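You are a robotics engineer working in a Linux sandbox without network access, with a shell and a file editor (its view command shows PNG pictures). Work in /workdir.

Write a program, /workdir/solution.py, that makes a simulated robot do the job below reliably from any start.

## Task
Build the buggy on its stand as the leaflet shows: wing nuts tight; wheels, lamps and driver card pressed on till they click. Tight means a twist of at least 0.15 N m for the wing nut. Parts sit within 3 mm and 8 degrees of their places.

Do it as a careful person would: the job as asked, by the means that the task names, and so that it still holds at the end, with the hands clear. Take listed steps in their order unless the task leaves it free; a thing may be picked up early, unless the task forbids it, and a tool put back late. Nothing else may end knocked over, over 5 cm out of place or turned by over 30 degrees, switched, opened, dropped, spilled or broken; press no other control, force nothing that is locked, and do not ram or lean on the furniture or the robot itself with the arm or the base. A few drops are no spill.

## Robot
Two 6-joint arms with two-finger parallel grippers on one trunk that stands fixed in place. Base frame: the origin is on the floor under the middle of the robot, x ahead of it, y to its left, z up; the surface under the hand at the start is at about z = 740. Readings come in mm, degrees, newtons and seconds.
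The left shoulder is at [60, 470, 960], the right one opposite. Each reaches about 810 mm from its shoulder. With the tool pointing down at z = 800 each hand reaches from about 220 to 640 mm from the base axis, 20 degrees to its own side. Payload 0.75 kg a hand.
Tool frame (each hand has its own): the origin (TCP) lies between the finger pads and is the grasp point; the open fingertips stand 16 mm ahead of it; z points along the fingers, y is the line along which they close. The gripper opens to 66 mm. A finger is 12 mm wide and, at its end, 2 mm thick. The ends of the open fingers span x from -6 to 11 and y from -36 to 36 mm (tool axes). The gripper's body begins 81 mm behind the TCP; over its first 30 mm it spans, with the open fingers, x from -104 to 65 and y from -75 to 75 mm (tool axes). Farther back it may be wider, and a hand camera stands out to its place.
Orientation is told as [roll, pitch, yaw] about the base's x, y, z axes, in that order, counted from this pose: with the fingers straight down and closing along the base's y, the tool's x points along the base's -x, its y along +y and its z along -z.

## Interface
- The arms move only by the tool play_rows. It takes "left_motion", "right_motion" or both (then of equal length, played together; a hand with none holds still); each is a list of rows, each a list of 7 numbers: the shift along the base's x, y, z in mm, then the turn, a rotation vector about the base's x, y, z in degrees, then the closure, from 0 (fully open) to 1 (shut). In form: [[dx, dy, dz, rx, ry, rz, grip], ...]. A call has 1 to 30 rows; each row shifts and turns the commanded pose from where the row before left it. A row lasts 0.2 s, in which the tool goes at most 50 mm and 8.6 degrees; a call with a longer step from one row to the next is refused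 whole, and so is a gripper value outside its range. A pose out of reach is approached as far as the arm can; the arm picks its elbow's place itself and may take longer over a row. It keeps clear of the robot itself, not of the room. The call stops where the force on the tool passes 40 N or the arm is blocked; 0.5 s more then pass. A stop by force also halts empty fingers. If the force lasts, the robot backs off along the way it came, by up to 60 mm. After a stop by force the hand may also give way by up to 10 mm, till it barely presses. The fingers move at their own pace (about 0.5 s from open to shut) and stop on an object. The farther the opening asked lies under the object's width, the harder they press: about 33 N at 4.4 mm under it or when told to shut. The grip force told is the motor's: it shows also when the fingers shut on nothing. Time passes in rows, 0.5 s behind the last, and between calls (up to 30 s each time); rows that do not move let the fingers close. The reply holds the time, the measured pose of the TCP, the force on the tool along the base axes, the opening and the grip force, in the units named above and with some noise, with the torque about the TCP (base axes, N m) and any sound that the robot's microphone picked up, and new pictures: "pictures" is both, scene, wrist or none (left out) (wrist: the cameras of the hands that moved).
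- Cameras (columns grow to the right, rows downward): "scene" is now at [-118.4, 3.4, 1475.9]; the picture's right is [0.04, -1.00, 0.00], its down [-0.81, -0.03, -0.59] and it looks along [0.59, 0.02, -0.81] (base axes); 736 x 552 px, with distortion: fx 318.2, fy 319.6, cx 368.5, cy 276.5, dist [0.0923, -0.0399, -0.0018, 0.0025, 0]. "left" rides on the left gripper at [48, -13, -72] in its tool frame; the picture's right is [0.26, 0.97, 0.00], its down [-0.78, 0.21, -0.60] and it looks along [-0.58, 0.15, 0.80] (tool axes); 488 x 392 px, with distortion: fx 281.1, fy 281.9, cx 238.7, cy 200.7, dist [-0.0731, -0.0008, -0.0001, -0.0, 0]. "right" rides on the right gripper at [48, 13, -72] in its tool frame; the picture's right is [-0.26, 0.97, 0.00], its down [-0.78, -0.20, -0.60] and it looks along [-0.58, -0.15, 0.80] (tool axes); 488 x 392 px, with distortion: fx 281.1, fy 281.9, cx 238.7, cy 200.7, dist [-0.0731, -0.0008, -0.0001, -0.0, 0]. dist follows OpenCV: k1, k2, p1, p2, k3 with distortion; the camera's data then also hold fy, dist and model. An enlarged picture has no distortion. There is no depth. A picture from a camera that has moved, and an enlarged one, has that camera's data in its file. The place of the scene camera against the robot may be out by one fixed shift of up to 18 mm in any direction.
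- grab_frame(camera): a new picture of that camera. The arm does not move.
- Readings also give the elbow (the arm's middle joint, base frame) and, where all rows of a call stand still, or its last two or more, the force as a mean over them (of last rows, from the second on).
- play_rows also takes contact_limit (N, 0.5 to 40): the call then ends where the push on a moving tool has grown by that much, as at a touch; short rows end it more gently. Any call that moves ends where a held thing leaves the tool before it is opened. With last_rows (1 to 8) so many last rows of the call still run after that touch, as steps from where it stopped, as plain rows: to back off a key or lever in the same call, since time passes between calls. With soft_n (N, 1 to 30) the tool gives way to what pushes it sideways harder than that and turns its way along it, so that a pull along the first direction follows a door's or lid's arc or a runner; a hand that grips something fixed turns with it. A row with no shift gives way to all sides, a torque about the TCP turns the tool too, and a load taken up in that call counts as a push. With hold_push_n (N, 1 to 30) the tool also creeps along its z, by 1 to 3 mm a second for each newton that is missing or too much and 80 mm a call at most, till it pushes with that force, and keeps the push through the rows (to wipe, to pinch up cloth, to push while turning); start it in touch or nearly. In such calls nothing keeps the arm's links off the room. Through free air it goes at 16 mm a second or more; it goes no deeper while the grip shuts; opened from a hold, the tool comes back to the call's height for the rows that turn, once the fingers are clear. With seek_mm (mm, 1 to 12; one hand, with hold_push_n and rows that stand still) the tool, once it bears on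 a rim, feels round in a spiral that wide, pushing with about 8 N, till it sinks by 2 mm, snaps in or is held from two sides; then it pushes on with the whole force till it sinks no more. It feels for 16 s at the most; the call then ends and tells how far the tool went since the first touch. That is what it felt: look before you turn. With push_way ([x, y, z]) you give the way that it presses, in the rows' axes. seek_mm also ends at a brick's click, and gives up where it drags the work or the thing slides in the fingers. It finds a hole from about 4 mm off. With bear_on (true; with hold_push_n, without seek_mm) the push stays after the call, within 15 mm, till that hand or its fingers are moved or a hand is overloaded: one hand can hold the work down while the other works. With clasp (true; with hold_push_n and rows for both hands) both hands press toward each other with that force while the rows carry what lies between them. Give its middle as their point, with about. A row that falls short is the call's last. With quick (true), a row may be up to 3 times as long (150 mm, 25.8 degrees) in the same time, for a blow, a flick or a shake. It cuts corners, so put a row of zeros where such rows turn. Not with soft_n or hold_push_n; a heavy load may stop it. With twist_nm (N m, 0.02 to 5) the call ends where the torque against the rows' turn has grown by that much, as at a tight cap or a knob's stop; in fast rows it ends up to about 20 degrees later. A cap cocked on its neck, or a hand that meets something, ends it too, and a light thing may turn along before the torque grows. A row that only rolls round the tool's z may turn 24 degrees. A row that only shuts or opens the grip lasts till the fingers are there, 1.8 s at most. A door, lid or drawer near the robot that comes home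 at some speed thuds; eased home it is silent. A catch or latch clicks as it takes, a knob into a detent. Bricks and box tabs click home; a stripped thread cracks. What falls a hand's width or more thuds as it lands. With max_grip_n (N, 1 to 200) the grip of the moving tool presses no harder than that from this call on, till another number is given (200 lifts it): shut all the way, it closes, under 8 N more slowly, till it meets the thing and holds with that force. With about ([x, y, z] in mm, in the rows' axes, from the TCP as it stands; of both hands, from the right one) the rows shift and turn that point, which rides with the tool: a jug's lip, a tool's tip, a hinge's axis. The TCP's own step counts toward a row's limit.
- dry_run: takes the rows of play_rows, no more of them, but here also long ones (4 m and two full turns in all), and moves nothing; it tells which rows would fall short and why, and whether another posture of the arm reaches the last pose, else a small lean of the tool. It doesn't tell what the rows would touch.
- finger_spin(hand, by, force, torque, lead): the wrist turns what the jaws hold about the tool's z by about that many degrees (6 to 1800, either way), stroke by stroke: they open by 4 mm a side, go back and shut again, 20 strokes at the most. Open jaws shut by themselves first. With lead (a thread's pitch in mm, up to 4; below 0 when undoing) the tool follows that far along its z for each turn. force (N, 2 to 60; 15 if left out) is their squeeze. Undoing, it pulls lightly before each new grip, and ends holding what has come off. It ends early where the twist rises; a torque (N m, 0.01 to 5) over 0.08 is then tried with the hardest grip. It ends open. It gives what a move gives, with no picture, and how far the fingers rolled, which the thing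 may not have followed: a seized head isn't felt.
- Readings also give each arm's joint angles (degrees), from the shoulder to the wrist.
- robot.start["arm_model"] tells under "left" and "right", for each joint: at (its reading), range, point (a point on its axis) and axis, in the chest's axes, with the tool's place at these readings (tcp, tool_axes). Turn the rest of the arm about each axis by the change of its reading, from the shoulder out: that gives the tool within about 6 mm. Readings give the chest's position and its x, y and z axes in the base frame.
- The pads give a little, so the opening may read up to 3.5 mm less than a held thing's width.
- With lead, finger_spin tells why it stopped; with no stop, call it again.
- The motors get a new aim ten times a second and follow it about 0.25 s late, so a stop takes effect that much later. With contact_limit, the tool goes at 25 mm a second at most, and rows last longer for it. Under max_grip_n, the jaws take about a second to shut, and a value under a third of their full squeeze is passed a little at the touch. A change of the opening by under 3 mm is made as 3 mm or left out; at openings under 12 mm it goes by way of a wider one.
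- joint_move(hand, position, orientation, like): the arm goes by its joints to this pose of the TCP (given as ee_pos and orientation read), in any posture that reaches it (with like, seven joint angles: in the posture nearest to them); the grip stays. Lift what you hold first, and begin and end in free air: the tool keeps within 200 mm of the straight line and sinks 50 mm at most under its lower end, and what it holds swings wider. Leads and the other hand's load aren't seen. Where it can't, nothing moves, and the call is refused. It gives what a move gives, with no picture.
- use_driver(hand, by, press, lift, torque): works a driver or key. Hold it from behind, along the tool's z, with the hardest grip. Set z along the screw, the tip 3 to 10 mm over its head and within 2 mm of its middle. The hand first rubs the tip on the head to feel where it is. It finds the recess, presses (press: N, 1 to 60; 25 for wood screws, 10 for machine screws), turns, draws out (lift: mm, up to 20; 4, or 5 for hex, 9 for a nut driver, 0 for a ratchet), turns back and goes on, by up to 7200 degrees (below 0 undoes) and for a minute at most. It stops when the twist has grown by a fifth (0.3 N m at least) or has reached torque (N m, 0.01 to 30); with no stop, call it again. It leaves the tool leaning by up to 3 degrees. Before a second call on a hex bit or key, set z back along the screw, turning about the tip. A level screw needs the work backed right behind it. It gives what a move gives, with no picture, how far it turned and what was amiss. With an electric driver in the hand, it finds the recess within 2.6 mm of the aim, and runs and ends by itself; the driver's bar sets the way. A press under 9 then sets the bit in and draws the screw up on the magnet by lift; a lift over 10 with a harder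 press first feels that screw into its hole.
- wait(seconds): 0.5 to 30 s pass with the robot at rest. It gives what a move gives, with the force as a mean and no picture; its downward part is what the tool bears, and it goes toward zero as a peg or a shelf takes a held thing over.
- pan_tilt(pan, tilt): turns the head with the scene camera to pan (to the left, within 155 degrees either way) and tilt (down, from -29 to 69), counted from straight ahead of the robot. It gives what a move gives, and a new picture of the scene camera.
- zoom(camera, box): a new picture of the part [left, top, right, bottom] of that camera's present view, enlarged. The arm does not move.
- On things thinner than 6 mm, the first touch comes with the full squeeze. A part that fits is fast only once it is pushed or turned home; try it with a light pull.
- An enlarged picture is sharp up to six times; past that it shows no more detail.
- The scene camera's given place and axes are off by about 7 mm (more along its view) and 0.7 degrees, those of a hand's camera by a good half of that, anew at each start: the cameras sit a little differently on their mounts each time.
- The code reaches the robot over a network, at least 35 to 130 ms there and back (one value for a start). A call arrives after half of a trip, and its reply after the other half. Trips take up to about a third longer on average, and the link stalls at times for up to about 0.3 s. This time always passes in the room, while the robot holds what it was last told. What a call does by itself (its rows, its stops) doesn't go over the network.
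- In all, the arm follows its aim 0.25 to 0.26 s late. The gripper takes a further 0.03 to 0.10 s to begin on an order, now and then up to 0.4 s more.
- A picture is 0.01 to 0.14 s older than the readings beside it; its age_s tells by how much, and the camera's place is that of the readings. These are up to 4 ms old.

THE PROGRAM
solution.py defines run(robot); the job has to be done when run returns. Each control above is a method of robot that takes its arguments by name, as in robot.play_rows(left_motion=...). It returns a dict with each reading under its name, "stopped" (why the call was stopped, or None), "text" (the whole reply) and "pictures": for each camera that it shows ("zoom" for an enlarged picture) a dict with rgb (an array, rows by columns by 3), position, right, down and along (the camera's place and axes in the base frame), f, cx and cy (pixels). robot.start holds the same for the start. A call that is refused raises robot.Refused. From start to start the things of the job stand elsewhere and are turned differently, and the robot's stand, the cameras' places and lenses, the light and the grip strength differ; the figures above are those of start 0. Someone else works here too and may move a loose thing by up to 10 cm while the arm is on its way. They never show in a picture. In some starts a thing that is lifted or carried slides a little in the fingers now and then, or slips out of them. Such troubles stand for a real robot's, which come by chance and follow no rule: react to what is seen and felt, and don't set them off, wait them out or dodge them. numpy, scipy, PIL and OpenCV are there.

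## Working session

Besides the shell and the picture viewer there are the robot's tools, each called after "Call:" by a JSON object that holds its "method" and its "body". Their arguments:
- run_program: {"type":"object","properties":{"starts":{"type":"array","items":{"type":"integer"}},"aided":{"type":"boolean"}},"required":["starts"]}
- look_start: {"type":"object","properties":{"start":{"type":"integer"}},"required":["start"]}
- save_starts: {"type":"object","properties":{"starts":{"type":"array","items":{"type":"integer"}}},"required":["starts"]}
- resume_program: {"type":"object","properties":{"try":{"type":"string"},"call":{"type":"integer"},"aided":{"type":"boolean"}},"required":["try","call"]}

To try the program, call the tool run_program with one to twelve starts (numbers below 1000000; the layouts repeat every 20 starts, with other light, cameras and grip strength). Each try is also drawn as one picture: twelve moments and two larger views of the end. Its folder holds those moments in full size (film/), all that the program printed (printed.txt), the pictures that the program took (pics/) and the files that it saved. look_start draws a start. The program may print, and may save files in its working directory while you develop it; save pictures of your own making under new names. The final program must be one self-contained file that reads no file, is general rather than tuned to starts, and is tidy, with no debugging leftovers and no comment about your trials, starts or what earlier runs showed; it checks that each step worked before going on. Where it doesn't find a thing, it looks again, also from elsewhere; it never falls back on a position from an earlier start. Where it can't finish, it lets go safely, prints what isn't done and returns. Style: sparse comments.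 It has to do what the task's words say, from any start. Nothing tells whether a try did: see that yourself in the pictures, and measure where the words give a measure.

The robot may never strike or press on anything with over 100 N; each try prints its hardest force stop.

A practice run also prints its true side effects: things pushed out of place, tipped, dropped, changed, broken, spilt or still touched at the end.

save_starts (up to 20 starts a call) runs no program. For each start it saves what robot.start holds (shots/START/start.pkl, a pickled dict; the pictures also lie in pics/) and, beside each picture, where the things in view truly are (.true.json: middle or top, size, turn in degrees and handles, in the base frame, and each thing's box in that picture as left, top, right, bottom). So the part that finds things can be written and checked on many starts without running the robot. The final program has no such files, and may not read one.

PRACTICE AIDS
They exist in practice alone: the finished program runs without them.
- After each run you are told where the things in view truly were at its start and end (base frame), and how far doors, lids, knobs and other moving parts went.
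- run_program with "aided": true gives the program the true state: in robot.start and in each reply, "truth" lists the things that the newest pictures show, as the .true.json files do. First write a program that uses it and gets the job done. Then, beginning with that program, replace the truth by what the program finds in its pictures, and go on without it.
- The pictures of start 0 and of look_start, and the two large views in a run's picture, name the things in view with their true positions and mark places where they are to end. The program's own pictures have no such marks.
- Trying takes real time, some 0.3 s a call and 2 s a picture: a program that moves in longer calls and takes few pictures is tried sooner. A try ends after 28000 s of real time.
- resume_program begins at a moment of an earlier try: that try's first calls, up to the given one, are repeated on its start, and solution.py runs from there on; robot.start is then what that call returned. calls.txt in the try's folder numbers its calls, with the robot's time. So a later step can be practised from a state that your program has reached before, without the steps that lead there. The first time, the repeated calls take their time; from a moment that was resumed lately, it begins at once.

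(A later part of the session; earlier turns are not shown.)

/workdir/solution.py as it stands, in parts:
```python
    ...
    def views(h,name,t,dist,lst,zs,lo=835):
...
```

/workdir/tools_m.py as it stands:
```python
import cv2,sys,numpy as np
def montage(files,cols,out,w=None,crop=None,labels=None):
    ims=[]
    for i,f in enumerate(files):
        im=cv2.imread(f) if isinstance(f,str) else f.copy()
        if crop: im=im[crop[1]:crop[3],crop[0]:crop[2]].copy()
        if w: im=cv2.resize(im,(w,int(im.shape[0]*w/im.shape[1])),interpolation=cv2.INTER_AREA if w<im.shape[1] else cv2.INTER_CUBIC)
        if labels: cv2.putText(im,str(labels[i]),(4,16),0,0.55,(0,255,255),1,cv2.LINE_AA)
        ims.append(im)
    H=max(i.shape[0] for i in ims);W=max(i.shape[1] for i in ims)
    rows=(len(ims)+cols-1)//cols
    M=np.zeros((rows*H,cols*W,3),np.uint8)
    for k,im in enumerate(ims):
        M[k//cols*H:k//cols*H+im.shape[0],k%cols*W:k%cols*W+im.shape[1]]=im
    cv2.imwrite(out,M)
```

View /workdir/tmp/a.png

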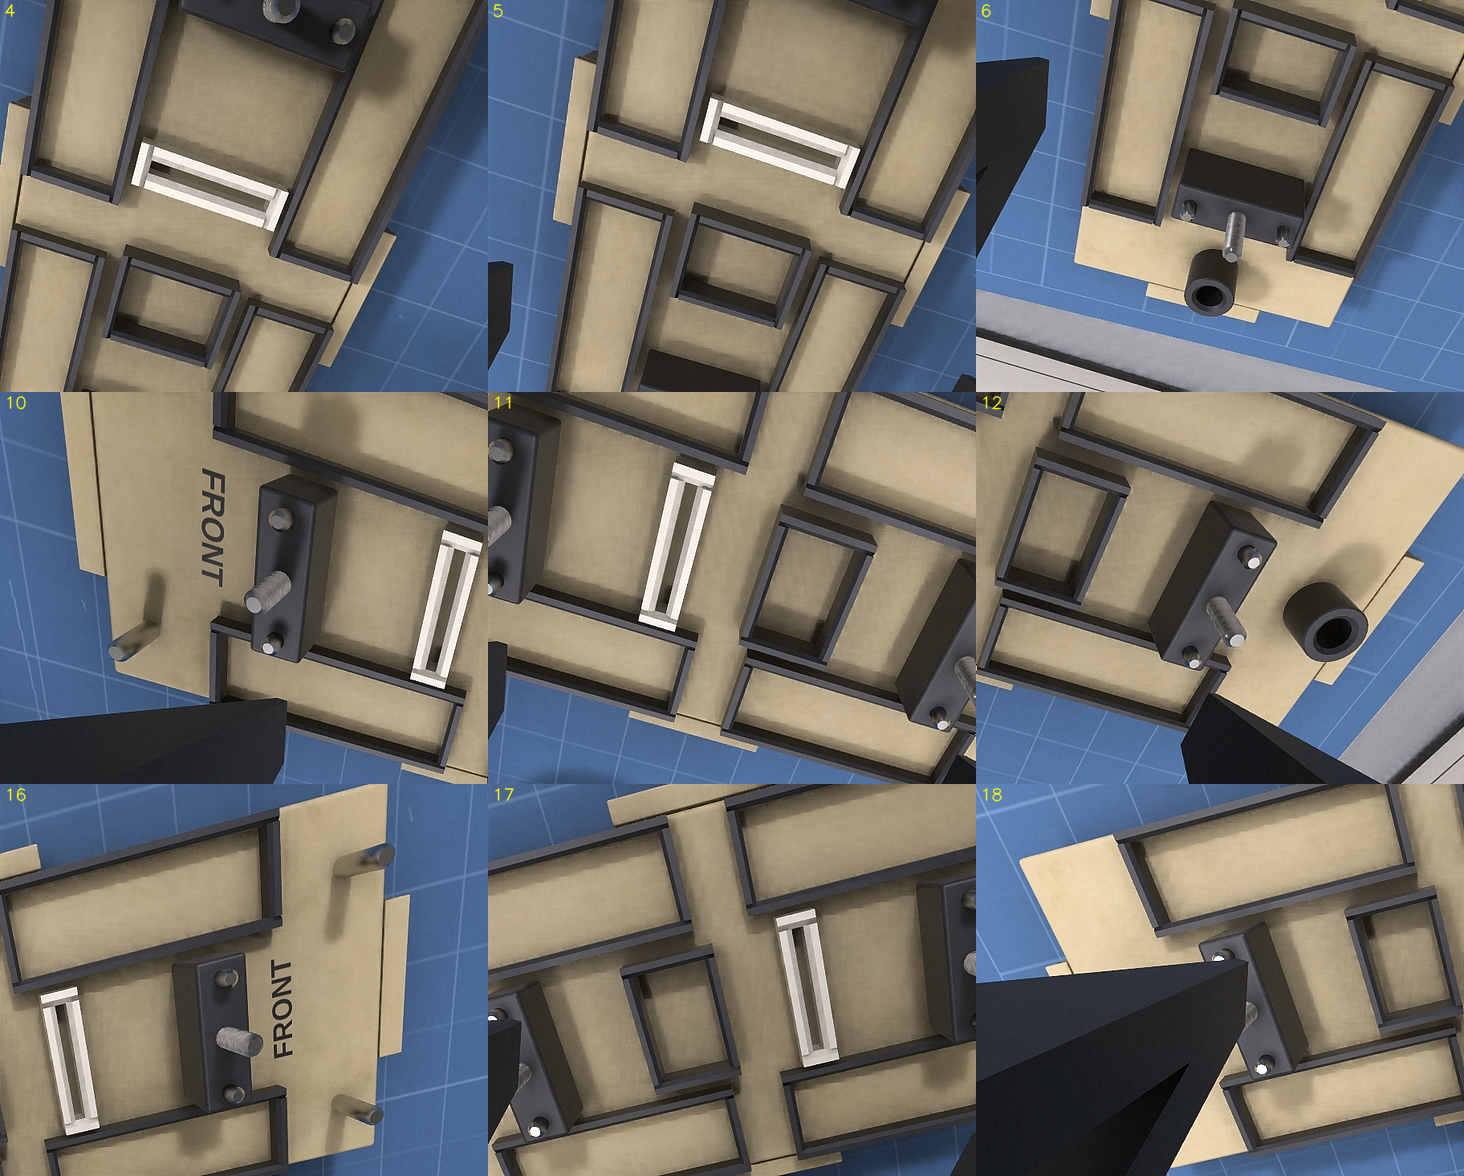

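View /workdir/tmp/b.png

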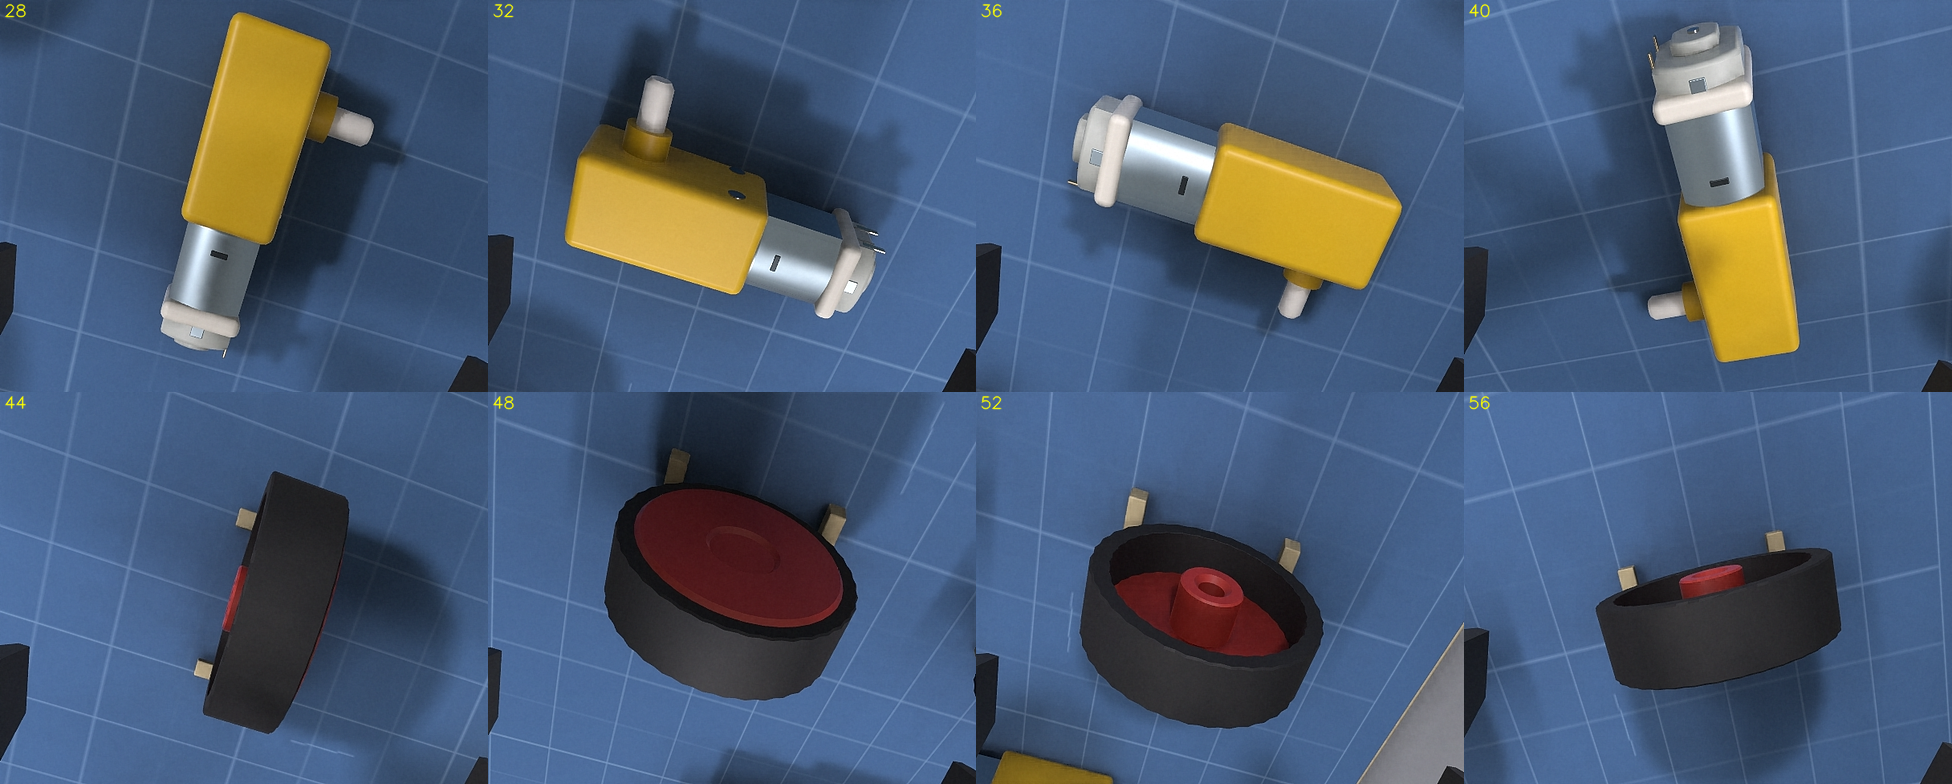

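View /workdir/tmp/c.png

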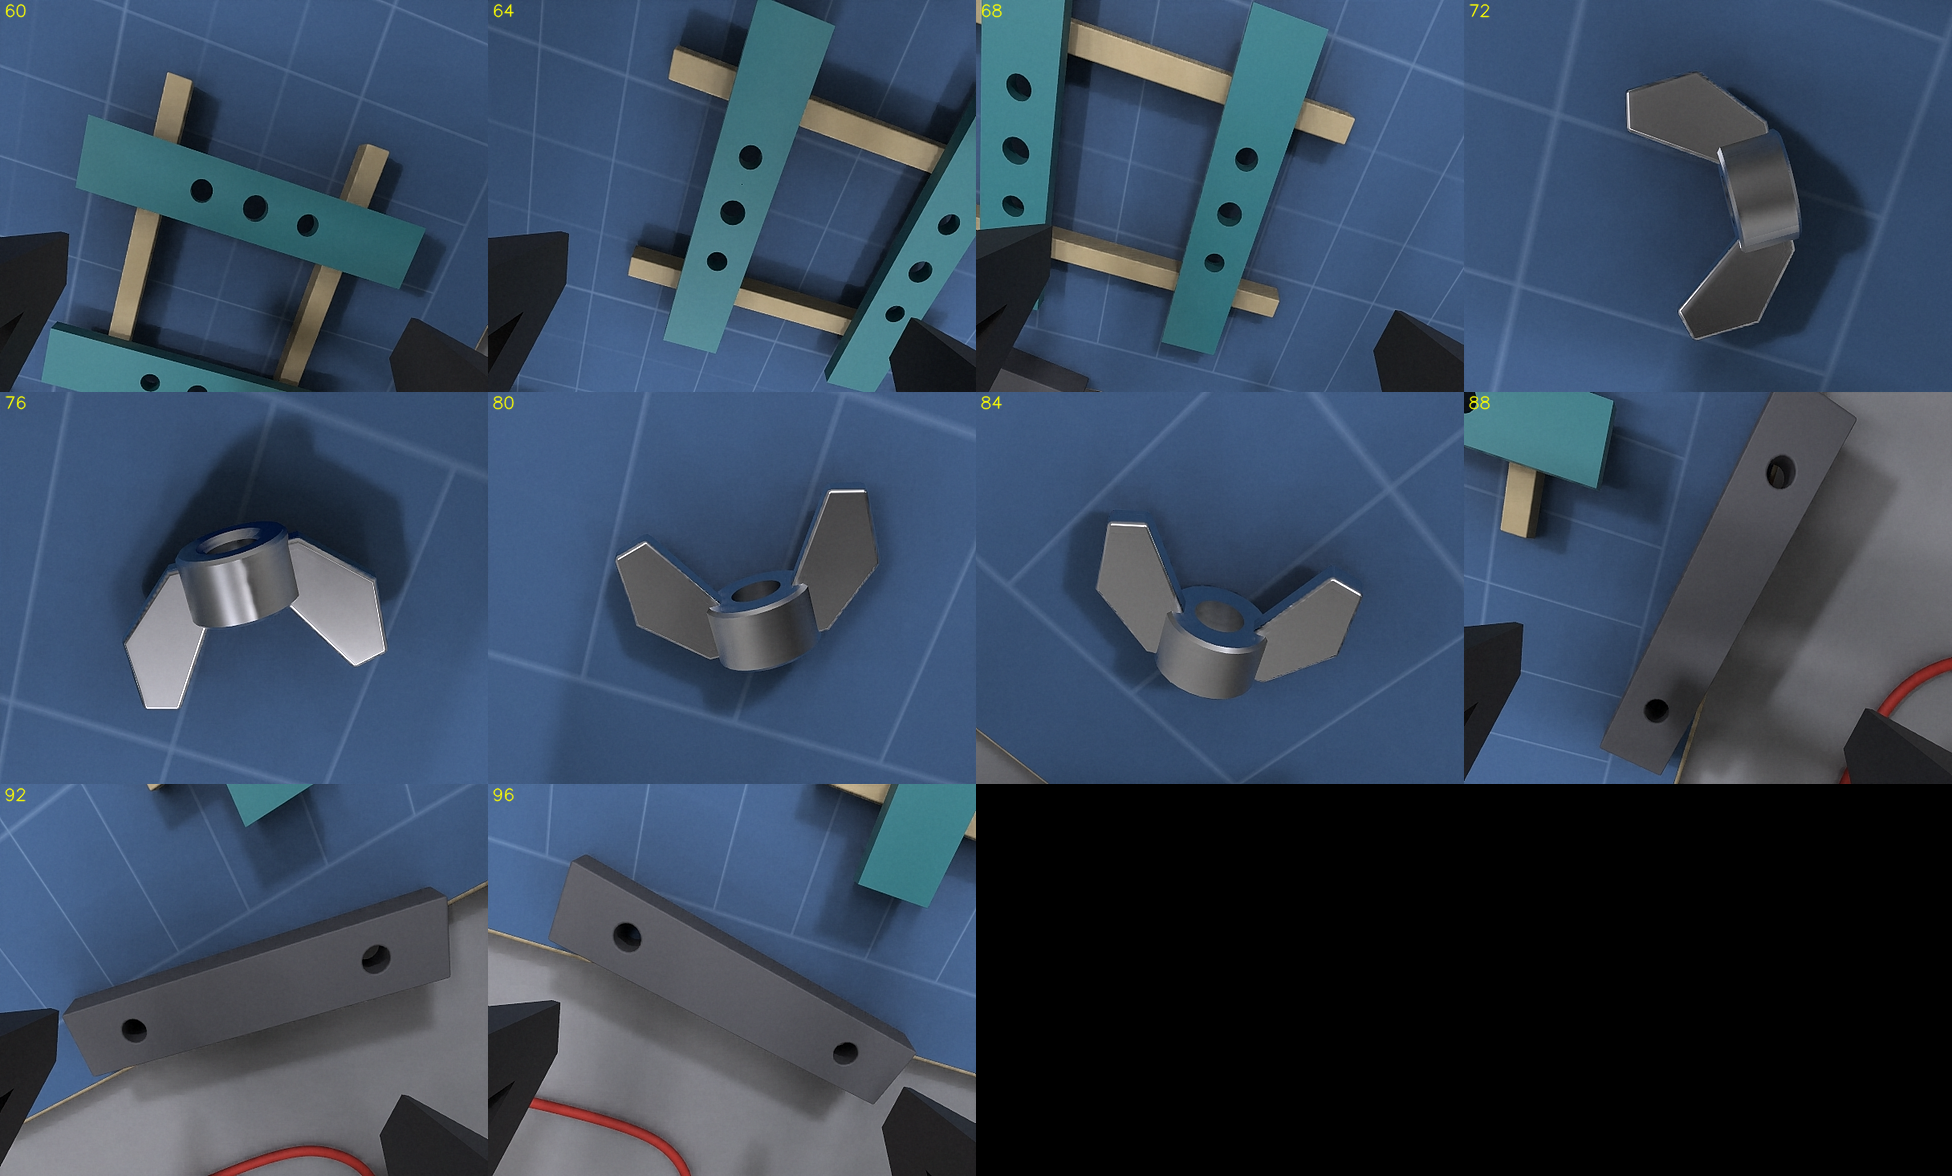

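View /workdir/tmp/d.png

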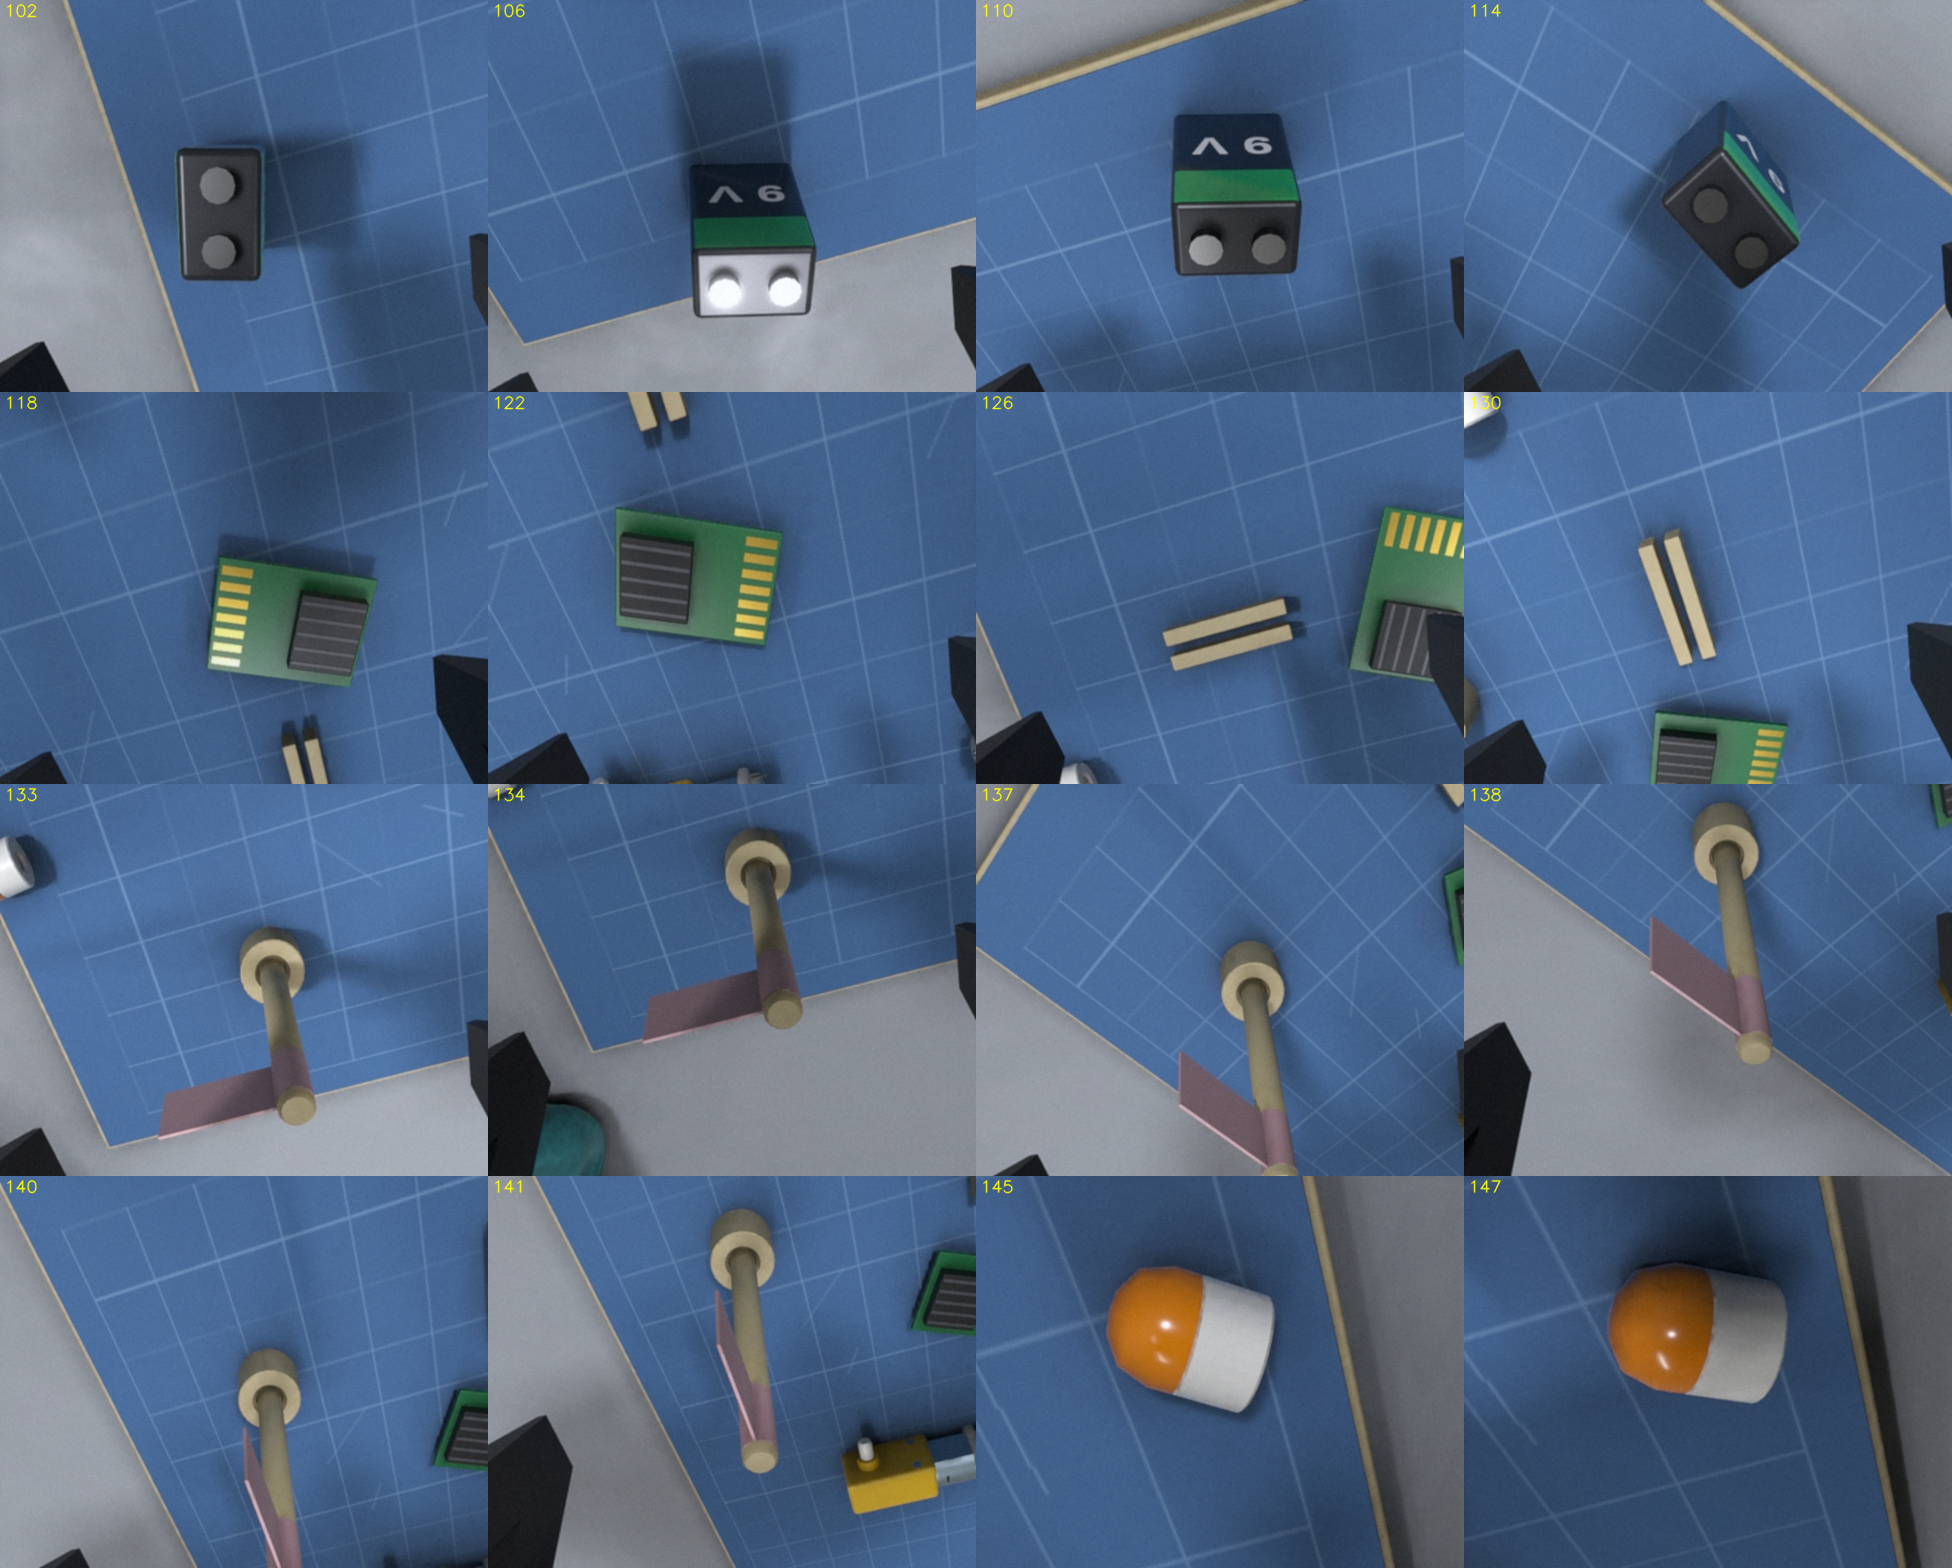

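```bash
mkdir -p /workdir/src; cd /workdir
cat > src/10_math.py <<'EOF'
import math

import cv2
import numpy as np
from scipy.spatial.transform import Rotation

X, Y, Z = np.eye(3)
RAD = math.pi / 180
DOWN = np.diag([-1.0, 1.0, -1.0])


def vec(*a):
    return np.array(a, float)


def norm(v):
    return float(np.linalg.norm(v))


def unit(v):
    return v / max(norm(v), 1e-12)


def rot(v):
    return cv2.Rodrigues(np.asarray(v, float) * RAD)[0]


def rotvec(R):
    return Rotation.from_matrix(R).as_rotvec(degrees=True)


def angle(a, b):
    return math.degrees(math.acos(min(1.0, max(-1.0, float(unit(a) @ unit(b))))))


def pose(p=(0, 0, 0), R=None):
    T = np.eye(4)
    T[:3, 3] = p
    if R is not None:
        T[:3, :3] = R
    return T


def inv(T):
    return pose(-T[:3, :3].T @ T[:3, 3], T[:3, :3].T)


def apply(T, P):
    return np.asarray(P, float) @ T[:3, :3].T + T[:3, 3]


def shifted(T, d):
    return pose(T[:3, 3] + d, T[:3, :3])


def motion(d, about):
    """Rigid motion by shift d[:3] and turn d[3:] about a point."""
    R = rot(d[3:])
    return pose(about + d[:3] - R @ about, R)


def between(A, B, about=None):
    """The shift and turn that take pose A to pose B."""
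    about = A[:3, 3] if about is None else about
    M = B @ inv(A)
    return np.r_[apply(M, about) - about, rotvec(M[:3, :3])]


def spread(shift, turn, R=np.eye(3)):
    """Square root of a pose covariance, from deviations along the axes of R."""
    L = np.zeros((6, 6))
    L[:3, :3] = R * (np.ones(3) * shift)
    L[3:, 3:] = R * (np.ones(3) * turn)
    return L
EOF
cat > src/20_solids.py <<'EOF'
# ---------------------------------------------------------------- solids

class Solid:
    """A convex solid lofted through rings of points."""

    def __init__(self, rings, colour, curved=False, trust=1.0):
        V = np.array(rings, float)
        K, N = V.shape[:2]
        self.points, self.colour, self.trust = V.reshape(-1, 3), vec(*colour), trust
        self.centre = (self.points.min(0) + self.points.max(0)) / 2
        self.radius = np.linalg.norm(self.points - self.centre, axis=1).max()
        W = np.roll(V, -1, 1)
        n = np.cross(W[1:] - V[:-1], V[1:] - W[:-1]).reshape(-1, 3)
        on = np.r_[V[:-1].reshape(-1, 3), V[0, :1], V[-1, :1]]
        n = np.r_[n, [np.cross(V[k], W[k]).sum(0) for k in (0, -1)]]
        n /= np.linalg.norm(n, axis=1)[:, None]
        n *= np.sign(((on - self.points.mean(0)) * n).sum(1))[:, None]
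        self.n, self.d = n, (n * on).sum(1)
        side = np.arange((K - 1) * N).reshape(K - 1, N)
        caps = np.full((1, N), (K - 1) * N)
        self.a = np.r_[V.reshape(-1, 3), V[:-1].reshape(-1, 3)]
        self.b = np.r_[W.reshape(-1, 3), V[1:].reshape(-1, 3)]
        self.n1 = n[np.r_[np.r_[caps, side].ravel(), side.ravel()]]
        self.n2 = n[np.r_[np.r_[side, caps + 1].ravel(), np.roll(side, 1, 1).ravel()]]
        self.smooth = np.full(len(self.a), curved)
        self.smooth[:N] = self.smooth[(K - 1) * N:K * N] = False


AXES = {'x': [2, 0, 1], 'y': [0, 2, 1], 'z': [0, 1, 2]}


def prism(outline, lo, hi, colour, axis='z', **kw):
    return Solid([np.c_[outline, np.full(len(outline), h)][:, AXES[axis]] for h in (lo, hi)], colour, **kw)


def box(x0, x1, y0, y1, z0, z1, colour, **kw):
    return prism([(x0, y0), (x1, y0), (x1, y1), (x0, y1)], z0, z1, colour, **kw)


def lathe(at, profile, colour, axis='z', sides=20, **kw):
    t = np.arange(sides) * 2 * math.pi / sides
    grow = 2 / (1 + math.cos(math.pi / sides))
    rings = [np.c_[at[0] + grow * r * np.cos(t), at[1] + grow * r * np.sin(t), np.full(sides, h)] for r, h in profile]
    return Solid([ring[:, AXES[axis]] for ring in rings], colour, curved=True, **kw)


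def rod(at, r, lo, hi, colour, axis='z', **kw):
    return lathe(at, [(r, lo), (r, hi)], colour, axis, **kw)


class Shape:
    """Convex solids, and lines drawn on level ground, in one frame."""

    def __init__(self, solids, lines=()):
        self.solids = solids
        self.centres = np.array([s.centre for s in solids])
        self.radii = np.array([s.radius for s in solids])
        self.points = np.concatenate([s.points for s in solids])
        self.centre = (self.points.min(0) + self.points.max(0)) / 2
        self.radius = np.linalg.norm(self.points - self.centre, axis=1).max()
        cols = [np.concatenate([getattr(s, k) for s in solids]) for k in ('a', 'b', 'n1', 'n2', 'smooth')]
        cols.append(np.concatenate([np.full(len(s.a), s.trust) for s in solids]))
        cols.append(np.zeros(len(cols[0]), bool))
        if len(lines):
            L, m = np.array(lines, float), len(lines)
            up = np.tile(Z, (m, 1))
            more = [L[:, 0], L[:, 1], up, up, np.zeros(m, bool), np.ones(m), np.ones(m, bool)]
            cols = [np.concatenate(c) for c in zip(cols, more)]
        a, b = cols[:2]
        cuts = np.ceil(np.linalg.norm(b - a, axis=1) / 16 + 1e-9).astype(int) * (cols[5] > 0)
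        i = np.repeat(np.arange(len(a)), cuts)
        k = np.arange(len(i)) - np.repeat(np.cumsum(cuts) - cuts, cuts)
        step = (b - a)[i] / cuts[i, None]
        self.source, self.span = i, np.c_[k, k + 1] / cuts[i, None]
        self.a, self.b = a[i] + step * k[:, None], a[i] + step * (k[:, None] + 1)
        self.n1, self.n2, self.smooth, self.trust, self.line = [c[i] for c in cols[2:]]


def cast(things, origin, rays):
    """Distance, shaded colour and index of the first thing that each unit ray meets."""
    dist = np.full(len(rays), np.inf)
    colour = np.full((len(rays), 3), 128.0)
    who = np.full(len(rays), -1)
    for k, (shape, T) in enumerate(things):
        R = T[:3, :3]
        o, D = (origin - T[:3, 3]) @ R, rays @ R
        c = shape.centre - o
        near = np.nonzero(c @ c - np.maximum(D @ c, 0) ** 2 < shape.radius ** 2)[0]
        if not len(near):
            continue
        C = shape.centres - o
        close = (C * C).sum(1) - np.maximum(D[near] @ C.T, 0) ** 2 < shape.radii ** 2
        for j in np.nonzero(close.any(0))[0]:
            s, i = shape.solids[j], near[close[:, j]]
            slope = D[i] @ s.n.T
            slope[slope == 0] = 1e-12
            t = (s.d - s.n @ o) / slope
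            entry = np.where(slope < 0, t, -np.inf)
            face = entry.argmax(1)
            t_in = entry[np.arange(len(i)), face]
            hit = (t_in < np.where(slope > 0, t, np.inf).min(1)) & (t_in > 0) & (t_in < dist[i])
            i = i[hit]
            dist[i], who[i] = t_in[hit], k
            colour[i] = s.colour * (0.66 + 0.34 * np.maximum(s.n[face[hit]] @ R[2], 0))[:, None]
    return dist, colour, who
EOF
cat > src/30_vision.py <<'EOF'
# ---------------------------------------------------------------- vision

# Brightness counts for less than hue, so that shadows make weak edges.
TONE = np.array([[0.29, 0.29, 0.29], [0.71, 0.0, -0.71], [-0.41, 0.82, -0.41]])
BLACK = 14.0


def camera_pose(pic):
    u, _, vt = np.linalg.svd(np.array([pic['right'], pic['down'], pic['along']], float).T)
    return pose(pic['position'], u @ vt)


class View:
    """A picture without distortion, and the pose T of its camera."""

    def __init__(self, pic, T=None):
        rgb = np.ascontiguousarray(pic['rgb'])
        self.h, self.w = rgb.shape[:2]
        self.f, self.c = float(pic['f']), vec(pic['cx'], pic['cy'])
        self.valid = np.ones((self.h, self.w), np.uint8)
        if pic.get('dist') is not None:
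            K = np.array([[self.f, 0, self.c[0]], [0, pic.get('fy', self.f), self.c[1]], [0, 0, 1]])
            new = np.array([[self.f, 0, self.c[0]], [0, self.f, self.c[1]], [0, 0, 1]])
            maps = cv2.initUndistortRectifyMap(K, vec(*pic['dist']), None, new, (self.w, self.h), cv2.CV_32FC1)
            rgb = cv2.remap(rgb, *maps, cv2.INTER_CUBIC, borderMode=cv2.BORDER_REPLICATE)
            self.valid = cv2.remap(self.valid, *maps, cv2.INTER_NEAREST)
        self.rgb = rgb
        self.smooth = cv2.GaussianBlur(rgb.astype(np.float32), (0, 0), 0.8)
        self.T = camera_pose(pic) if T is None else T

    def project(self, P):
        Q = (np.asarray(P, float) - self.T[:3, 3]) @ self.T[:3, :3]
        return Q[..., :2] * self.f / np.maximum(Q[..., 2:], 1e-3) + self.c, Q[..., 2]

    def rays(self, uv):
        D = np.c_[(np.atleast_2d(uv) - self.c) / self.f, np.ones(len(np.atleast_2d(uv)))]
        return D / np.linalg.norm(D, axis=1)[:, None] @ self.T[:3, :3].T

    def on_level(self, uv, z):
        D = self.rays(uv)
        return self.T[:3, 3] + D * ((z - self.T[2, 3]) / D[:, 2])[:, None]

    def inside(self, uv, margin=0):
        return ((uv >= margin) & (uv <= vec(self.w, self.h) - 1 - margin)).all(-1)

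    def sample(self, uv):
        uv = np.asarray(uv, np.float32)
        return cv2.remap(self.smooth, uv[..., 0], uv[..., 1], cv2.INTER_LINEAR, borderMode=cv2.BORDER_REPLICATE)


class Edges:
    """Visible edge points of the movers in a view, and how well each fits at every sideways offset."""

    def __init__(self, view, movers, others, reach, count):
        self.view, self.n = view, 0
        eye = view.T[:3, 3]
        rows = []
        for k, (s, T) in enumerate(movers):
            to = apply(inv(T), eye) - s.a
            f1, f2 = (to * s.n1).sum(1) > 0, (to * s.n2).sum(1) > 0
            i = np.nonzero(np.where(s.smooth, f1 != f2, f1 | f2))[0]
            rows.append(np.c_[apply(T, s.a[i]), apply(T, s.b[i]), s.trust[i], s.line[i], np.full(len(i), k), i])
        E = np.concatenate(rows)
        (ua, za), (ub, zb) = view.project(E[:, :3]), view.project(E[:, 3:6])
        keep = (za > 15) & (zb > 15) & (view.inside(ua) | view.inside(ub) | view.inside((ua + ub) / 2))
        E, along = E[keep], (ub - ua)[keep]
        length = np.linalg.norm(along, axis=1)
        share = length * np.where(E[:, 7], 0.5, 1.0)
        if share.sum() < 30:
            return
        ends = np.cumsum(share)
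        gap = max(2.5, ends[-1] / (2 * count))
        at = np.arange(gap / 2, ends[-1], gap)
        i = np.searchsorted(ends, at)
        part = 1 - (ends[i] - at) / share[i]
        E, tangent = E[i], along[i] / length[i, None]
        P = E[:, :3] + (E[:, 3:6] - E[:, :3]) * part[:, None]
        uv, depth = view.project(P)
        normal = tangent[:, ::-1] * (1, -1)
        line = E[:, 7] > 0
        off = np.where(line, 3.0, 1.3)[:, None] * normal
        dist, colour, who = cast(movers + others, eye, view.rays(np.r_[uv, uv - off, uv + off]))
        n = len(P)
        tone = np.log(colour + BLACK) @ TONE.T
        expect = tone[2 * n:] - tone[n:2 * n]
        strength = np.linalg.norm(expect, axis=1)
        own = (who[n:2 * n] == E[:, 8]) | (who[2 * n:] == E[:, 8])
        keep = view.inside(uv, 3) & own & (dist[:n] > np.linalg.norm(P - eye, axis=1) - 0.4)
        keep &= np.where(line, (strength < 0.05) & (depth < 2.2 * view.f), strength > 0.1)
        keep[keep] = view.valid[uv[keep, 1].astype(int), uv[keep, 0].astype(int)] > 0
        self.n = int(keep.sum())
        if not self.n:
            return
        self.P, self.uv, self.normal, self.line = P[keep], uv[keep], normal[keep], line[keep]
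        self.owner, self.edge, self.part = E[keep, 8].astype(int), E[keep, 9].astype(int), part[keep]
        self.reach = reach
        self.weight = E[keep, 6] * np.where(self.line, 0.8, np.minimum(1, strength[keep] / 0.55) ** 2)
        self.rate(tangent[keep], expect[keep], strength[keep], depth[keep])

    def rate(self, tangent, expect, strength, depth):
        steps = np.arange(-self.reach - 4, self.reach + 5)
        grid = self.uv[:, None] + steps[:, None] * self.normal[:, None]
        rgb = sum(self.view.sample(grid + t * tangent[:, None]) for t in (-1.5, 0, 1.5)) / 3 + BLACK
        way = expect / np.maximum(strength, 1e-6)[:, None]
        log = np.log(rgb)
        jump = (log[:, 6:-2] - log[:, 2:-6]) @ TONE.T
        good = np.einsum('nsc,nc->ns', jump, way)
        size = np.linalg.norm(jump, axis=2) + 1e-6
        score = np.minimum(1, np.maximum(good, 0) / np.clip(0.45 * strength, 0.1, 0.5)[:, None]) * (good / size) ** 2
        mix = (way @ TONE)[:, None] / (rgb[:, 6:-2] + rgb[:, 2:-6])
        d = rgb[:, 2:] - rgb[:, :-2]
        left, mid, right = [(d[:, 2 + j:d.shape[1] - 4 + j] * mix).sum(2) for j in range(3)]
        if self.line.any():
            grey = log[self.line] @ vec(0.45, 0.4, 0.15)
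            m = grey.shape[1]
            wide = (self.view.f / depth[self.line] > 3)[:, None]
            rise = np.where(wide, grey[:, 4:-4] - np.maximum(grey[:, :-8], grey[:, 8:]),
                            grey[:, 4:-4] - np.maximum(grey[:, 2:-6], grey[:, 6:-2]))
            score[self.line] = np.clip((rise - 0.008) / 0.04, 0, 1)
            left[self.line], mid[self.line], right[self.line] = [grey[:, 3 + j:m - 5 + j] for j in range(3)]
        peak = (mid >= left) & (mid > right) & self.view.inside(grid[:, 4:-4], 1)
        self.score = np.where(peak, score, 0).astype(np.float32)
        self.offset = steps[4:-4] + np.clip(0.5 * (right - left) / np.maximum(2 * mid - left - right, 1e-9), -0.5, 0.5)

    def slopes(self):
        """Sideways picture motion of each point, in pixels for a shift along the world's axes."""
        v = self.view
        Q = (self.P - v.T[:3, 3]) @ v.T[:3, :3]
        return np.c_[self.normal, -(self.normal * Q[:, :2]).sum(1) / Q[:, 2]] * (v.f / Q[:, 2:]) @ v.T[:3, :3].T

    def jacobian(self, about):
        g = self.slopes()
        return np.c_[g, np.cross(self.P - about, g) * RAD]


def search(score, weight, J, start, rng):
    """The best of many guesses z (in prior deviations) for edges that move by J (z - start)."""
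    reach = score.shape[1] // 2
    rows = np.arange(len(J))[:, None] * (2 * reach + 3)
    scale = np.sqrt((J ** 2).sum(1) @ weight / weight.sum())
    best, size = np.zeros((1, 6)), np.eye(6)
    _, sv, vt = np.linalg.svd(J * np.sqrt(weight / weight.sum())[:, None], full_matrices=False)
    for blur, guesses in ((max(scale / 4, 1.5), 1500), (max(scale / 8, 1.2), 900), (max(scale / 16, 1.0), 900), (1.0, 600)):
        k = np.exp(-0.5 * (np.arange(-reach, reach + 1)[:, None] - np.arange(-reach, reach + 1)) ** 2 / blur ** 2)
        soft = np.minimum(score @ k.astype(np.float32), 1)
        soft = np.pad((soft - soft.mean(1, keepdims=True)) * weight[:, None].astype(np.float32), ((0, 0), (1, 1))).ravel()
        for _ in range(2):
            z = np.r_[best, best[rng.integers(len(best), size=guesses)] + rng.normal(size=(guesses, 6)) @ size]
            at = np.clip(np.rint(J @ (z - start).T), -reach - 1, reach + 1).astype(int) + reach + 1
            value = soft[rows + at].sum(0) / weight.sum() - 0.004 * (z ** 2).sum(1)
            best = z[np.argsort(-value)[:12]]
            size = np.minimum(0.7, 0.8 * blur / np.maximum(sv, 1e-9))[:, None] * vt
    return best[0]


class Fit:
    def __init__(self, M, quality=0.0, points=0, cov=None):
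        self.M, self.quality, self.points, self.cov = M, quality, points, cov


def track(views, movers, others, about, prior, count=500, wide=True):
    """The motion M of the movers that best lays their edges on the views; prior is a covariance root."""
    rng = np.random.default_rng(0)
    z, fit = np.zeros(6), Fit(np.eye(4), cov=prior @ prior.T)
    for stage in range(0 if wide else 1, 3):
        d = prior @ z
        M = motion(d, about)
        moved = [(s, M @ T) for s, T in movers]
        reach = 6
        if stage == 0:
            eye = views[0].T[:3, 3]
            far = max(40.0, min(norm(apply(T, s.centre) - eye) for s, T in movers))
            arm = min(max(norm(apply(T, s.centre) - about) + s.radius for s, T in movers), far)
            sway = np.abs(prior[:3]).max() + np.abs(prior[3:]).max() * RAD * arm
            reach = int(np.clip(3 * sway * max(v.f for v in views) / far, 8, 90))
        found = [e for e in (Edges(v, moved, others, reach, count) for v in views) if e.n]
        if sum(e.n for e in found) < 12:
            return fit
        J = np.concatenate([e.jacobian(about + d[:3]) for e in found]) @ prior
        score, offset, weight = [np.concatenate([getattr(e, k) for e in found]) for k in ('score', 'offset', 'weight')]
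        start = z.copy()
        if stage == 0:
            z = search(score, weight, J, start, rng)
        rows = np.arange(len(J))
        for width in ((3.0, 2.0, 1.5), (2.5, 1.5, 1.0, 1.0), (1.2, 0.9, 0.8))[stage]:
            miss = offset - (J @ (z - start))[:, None]
            pull = score * np.exp(-0.5 * (miss / width) ** 2)
            pick = pull.argmax(1)
            w = pull[rows, pick] * weight
            # Errors of neighbouring points are alike, so many points count as few.
            w = w * min(1.0, 60 / max(w.sum(), 1e-6)) / 0.6 ** 2
            H = J.T @ (J * w[:, None]) + np.eye(6)
            z = z + np.linalg.solve(H, J.T @ (w * miss[rows, pick]) - z)
        met = (score * np.exp(-0.5 * (miss / 1.5) ** 2)).max(1)
        fit = Fit(motion(prior @ z, about), float(met @ weight / weight.sum()), float(weight.sum()),
                  prior @ np.linalg.inv(H) @ prior.T)
    return fit
EOF
cat > lib.py <<'EOF'
import glob,os
for _f in sorted(glob.glob('/workdir/src/*.py')):
    exec(compile(open(_f).read(),_f,'exec'))
import pickle
from tools_m import montage
np.set_printoptions(precision=2,suppress=True,linewidth=170)
def overlay(v,movers,others=(),scale=1,count=1500):
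    im=cv2.resize(v.rgb[...,::-1],None,fx=scale,fy=scale,interpolation=cv2.INTER_CUBIC)
    e=Edges(v,list(movers),list(others),4,count)
    if e.n:
        met=(e.score*np.exp(-.5*(e.offset/1.5)**2)).max(1)
        for p,m in zip(e.uv,met):
            cv2.circle(im,tuple(int(round(((x+.5)*scale-.5)*16)) for x in p),12,(0,255,0) if m>.4 else (0,0,255),-1,cv2.LINE_AA,4)
    return im
def render(v,things):
    uv=np.stack(np.meshgrid(np.arange(v.w),np.arange(v.h)),-1).reshape(-1,2).astype(float)
    return cast(things,v.T[:3,3],v.rays(uv))[1].reshape(v.h,v.w,3).astype(np.uint8)[...,::-1].copy()
def ortho(v,x0,x1,y0,y1,z,s):
    xs=np.arange(x1,x0,-1/s);ys=np.arange(y1,y0,-1/s)
    P=np.stack(np.broadcast_arrays(xs[:,None],ys[None,:],z),-1).astype(float)
    uv=v.project(P)[0].astype(np.float32)
    return cv2.remap(v.rgb[...,::-1],uv[...,0],uv[...,1],cv2.INTER_CUBIC)
def lastrun(s=None):
    return sorted(glob.glob('/workdir/runs/*_start%s'%('*' if s is None else s)))[-1]
def loadpic(f):
    import json
    d=json.load(open(f[:-4]+'.json')); d['rgb']=cv2.imread(f)[...,::-1].copy(); return d
EOF
python3 -c "
from lib import *
v=View(loadpic('runs/004_start2/pics/003_zoom.png'))
im=ortho(v,230,680,-330,650,749,1.6)
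im=cv2.convertScaleAbs(im,alpha=1.3)
for x in range(250,680,50): cv2.putText(im,str(x),(0,int((680-x)*1.6)),0,.4,(0,255,255)); cv2.line(im,(0,int((680-x)*1.6)),(40,int((680-x)*1.6)),(0,255,255))
for y in range(-300,650,50): cv2.putText(im,str(y),(int((650-y)*1.6),700),0,.4,(0,255,255)); cv2.line(im,(int((650-y)*1.6),690),(int((650-y)*1.6),720),(0,255,255))
cv2.imwrite('tmp/a.png',im)
"
```

```text
(no output)
```

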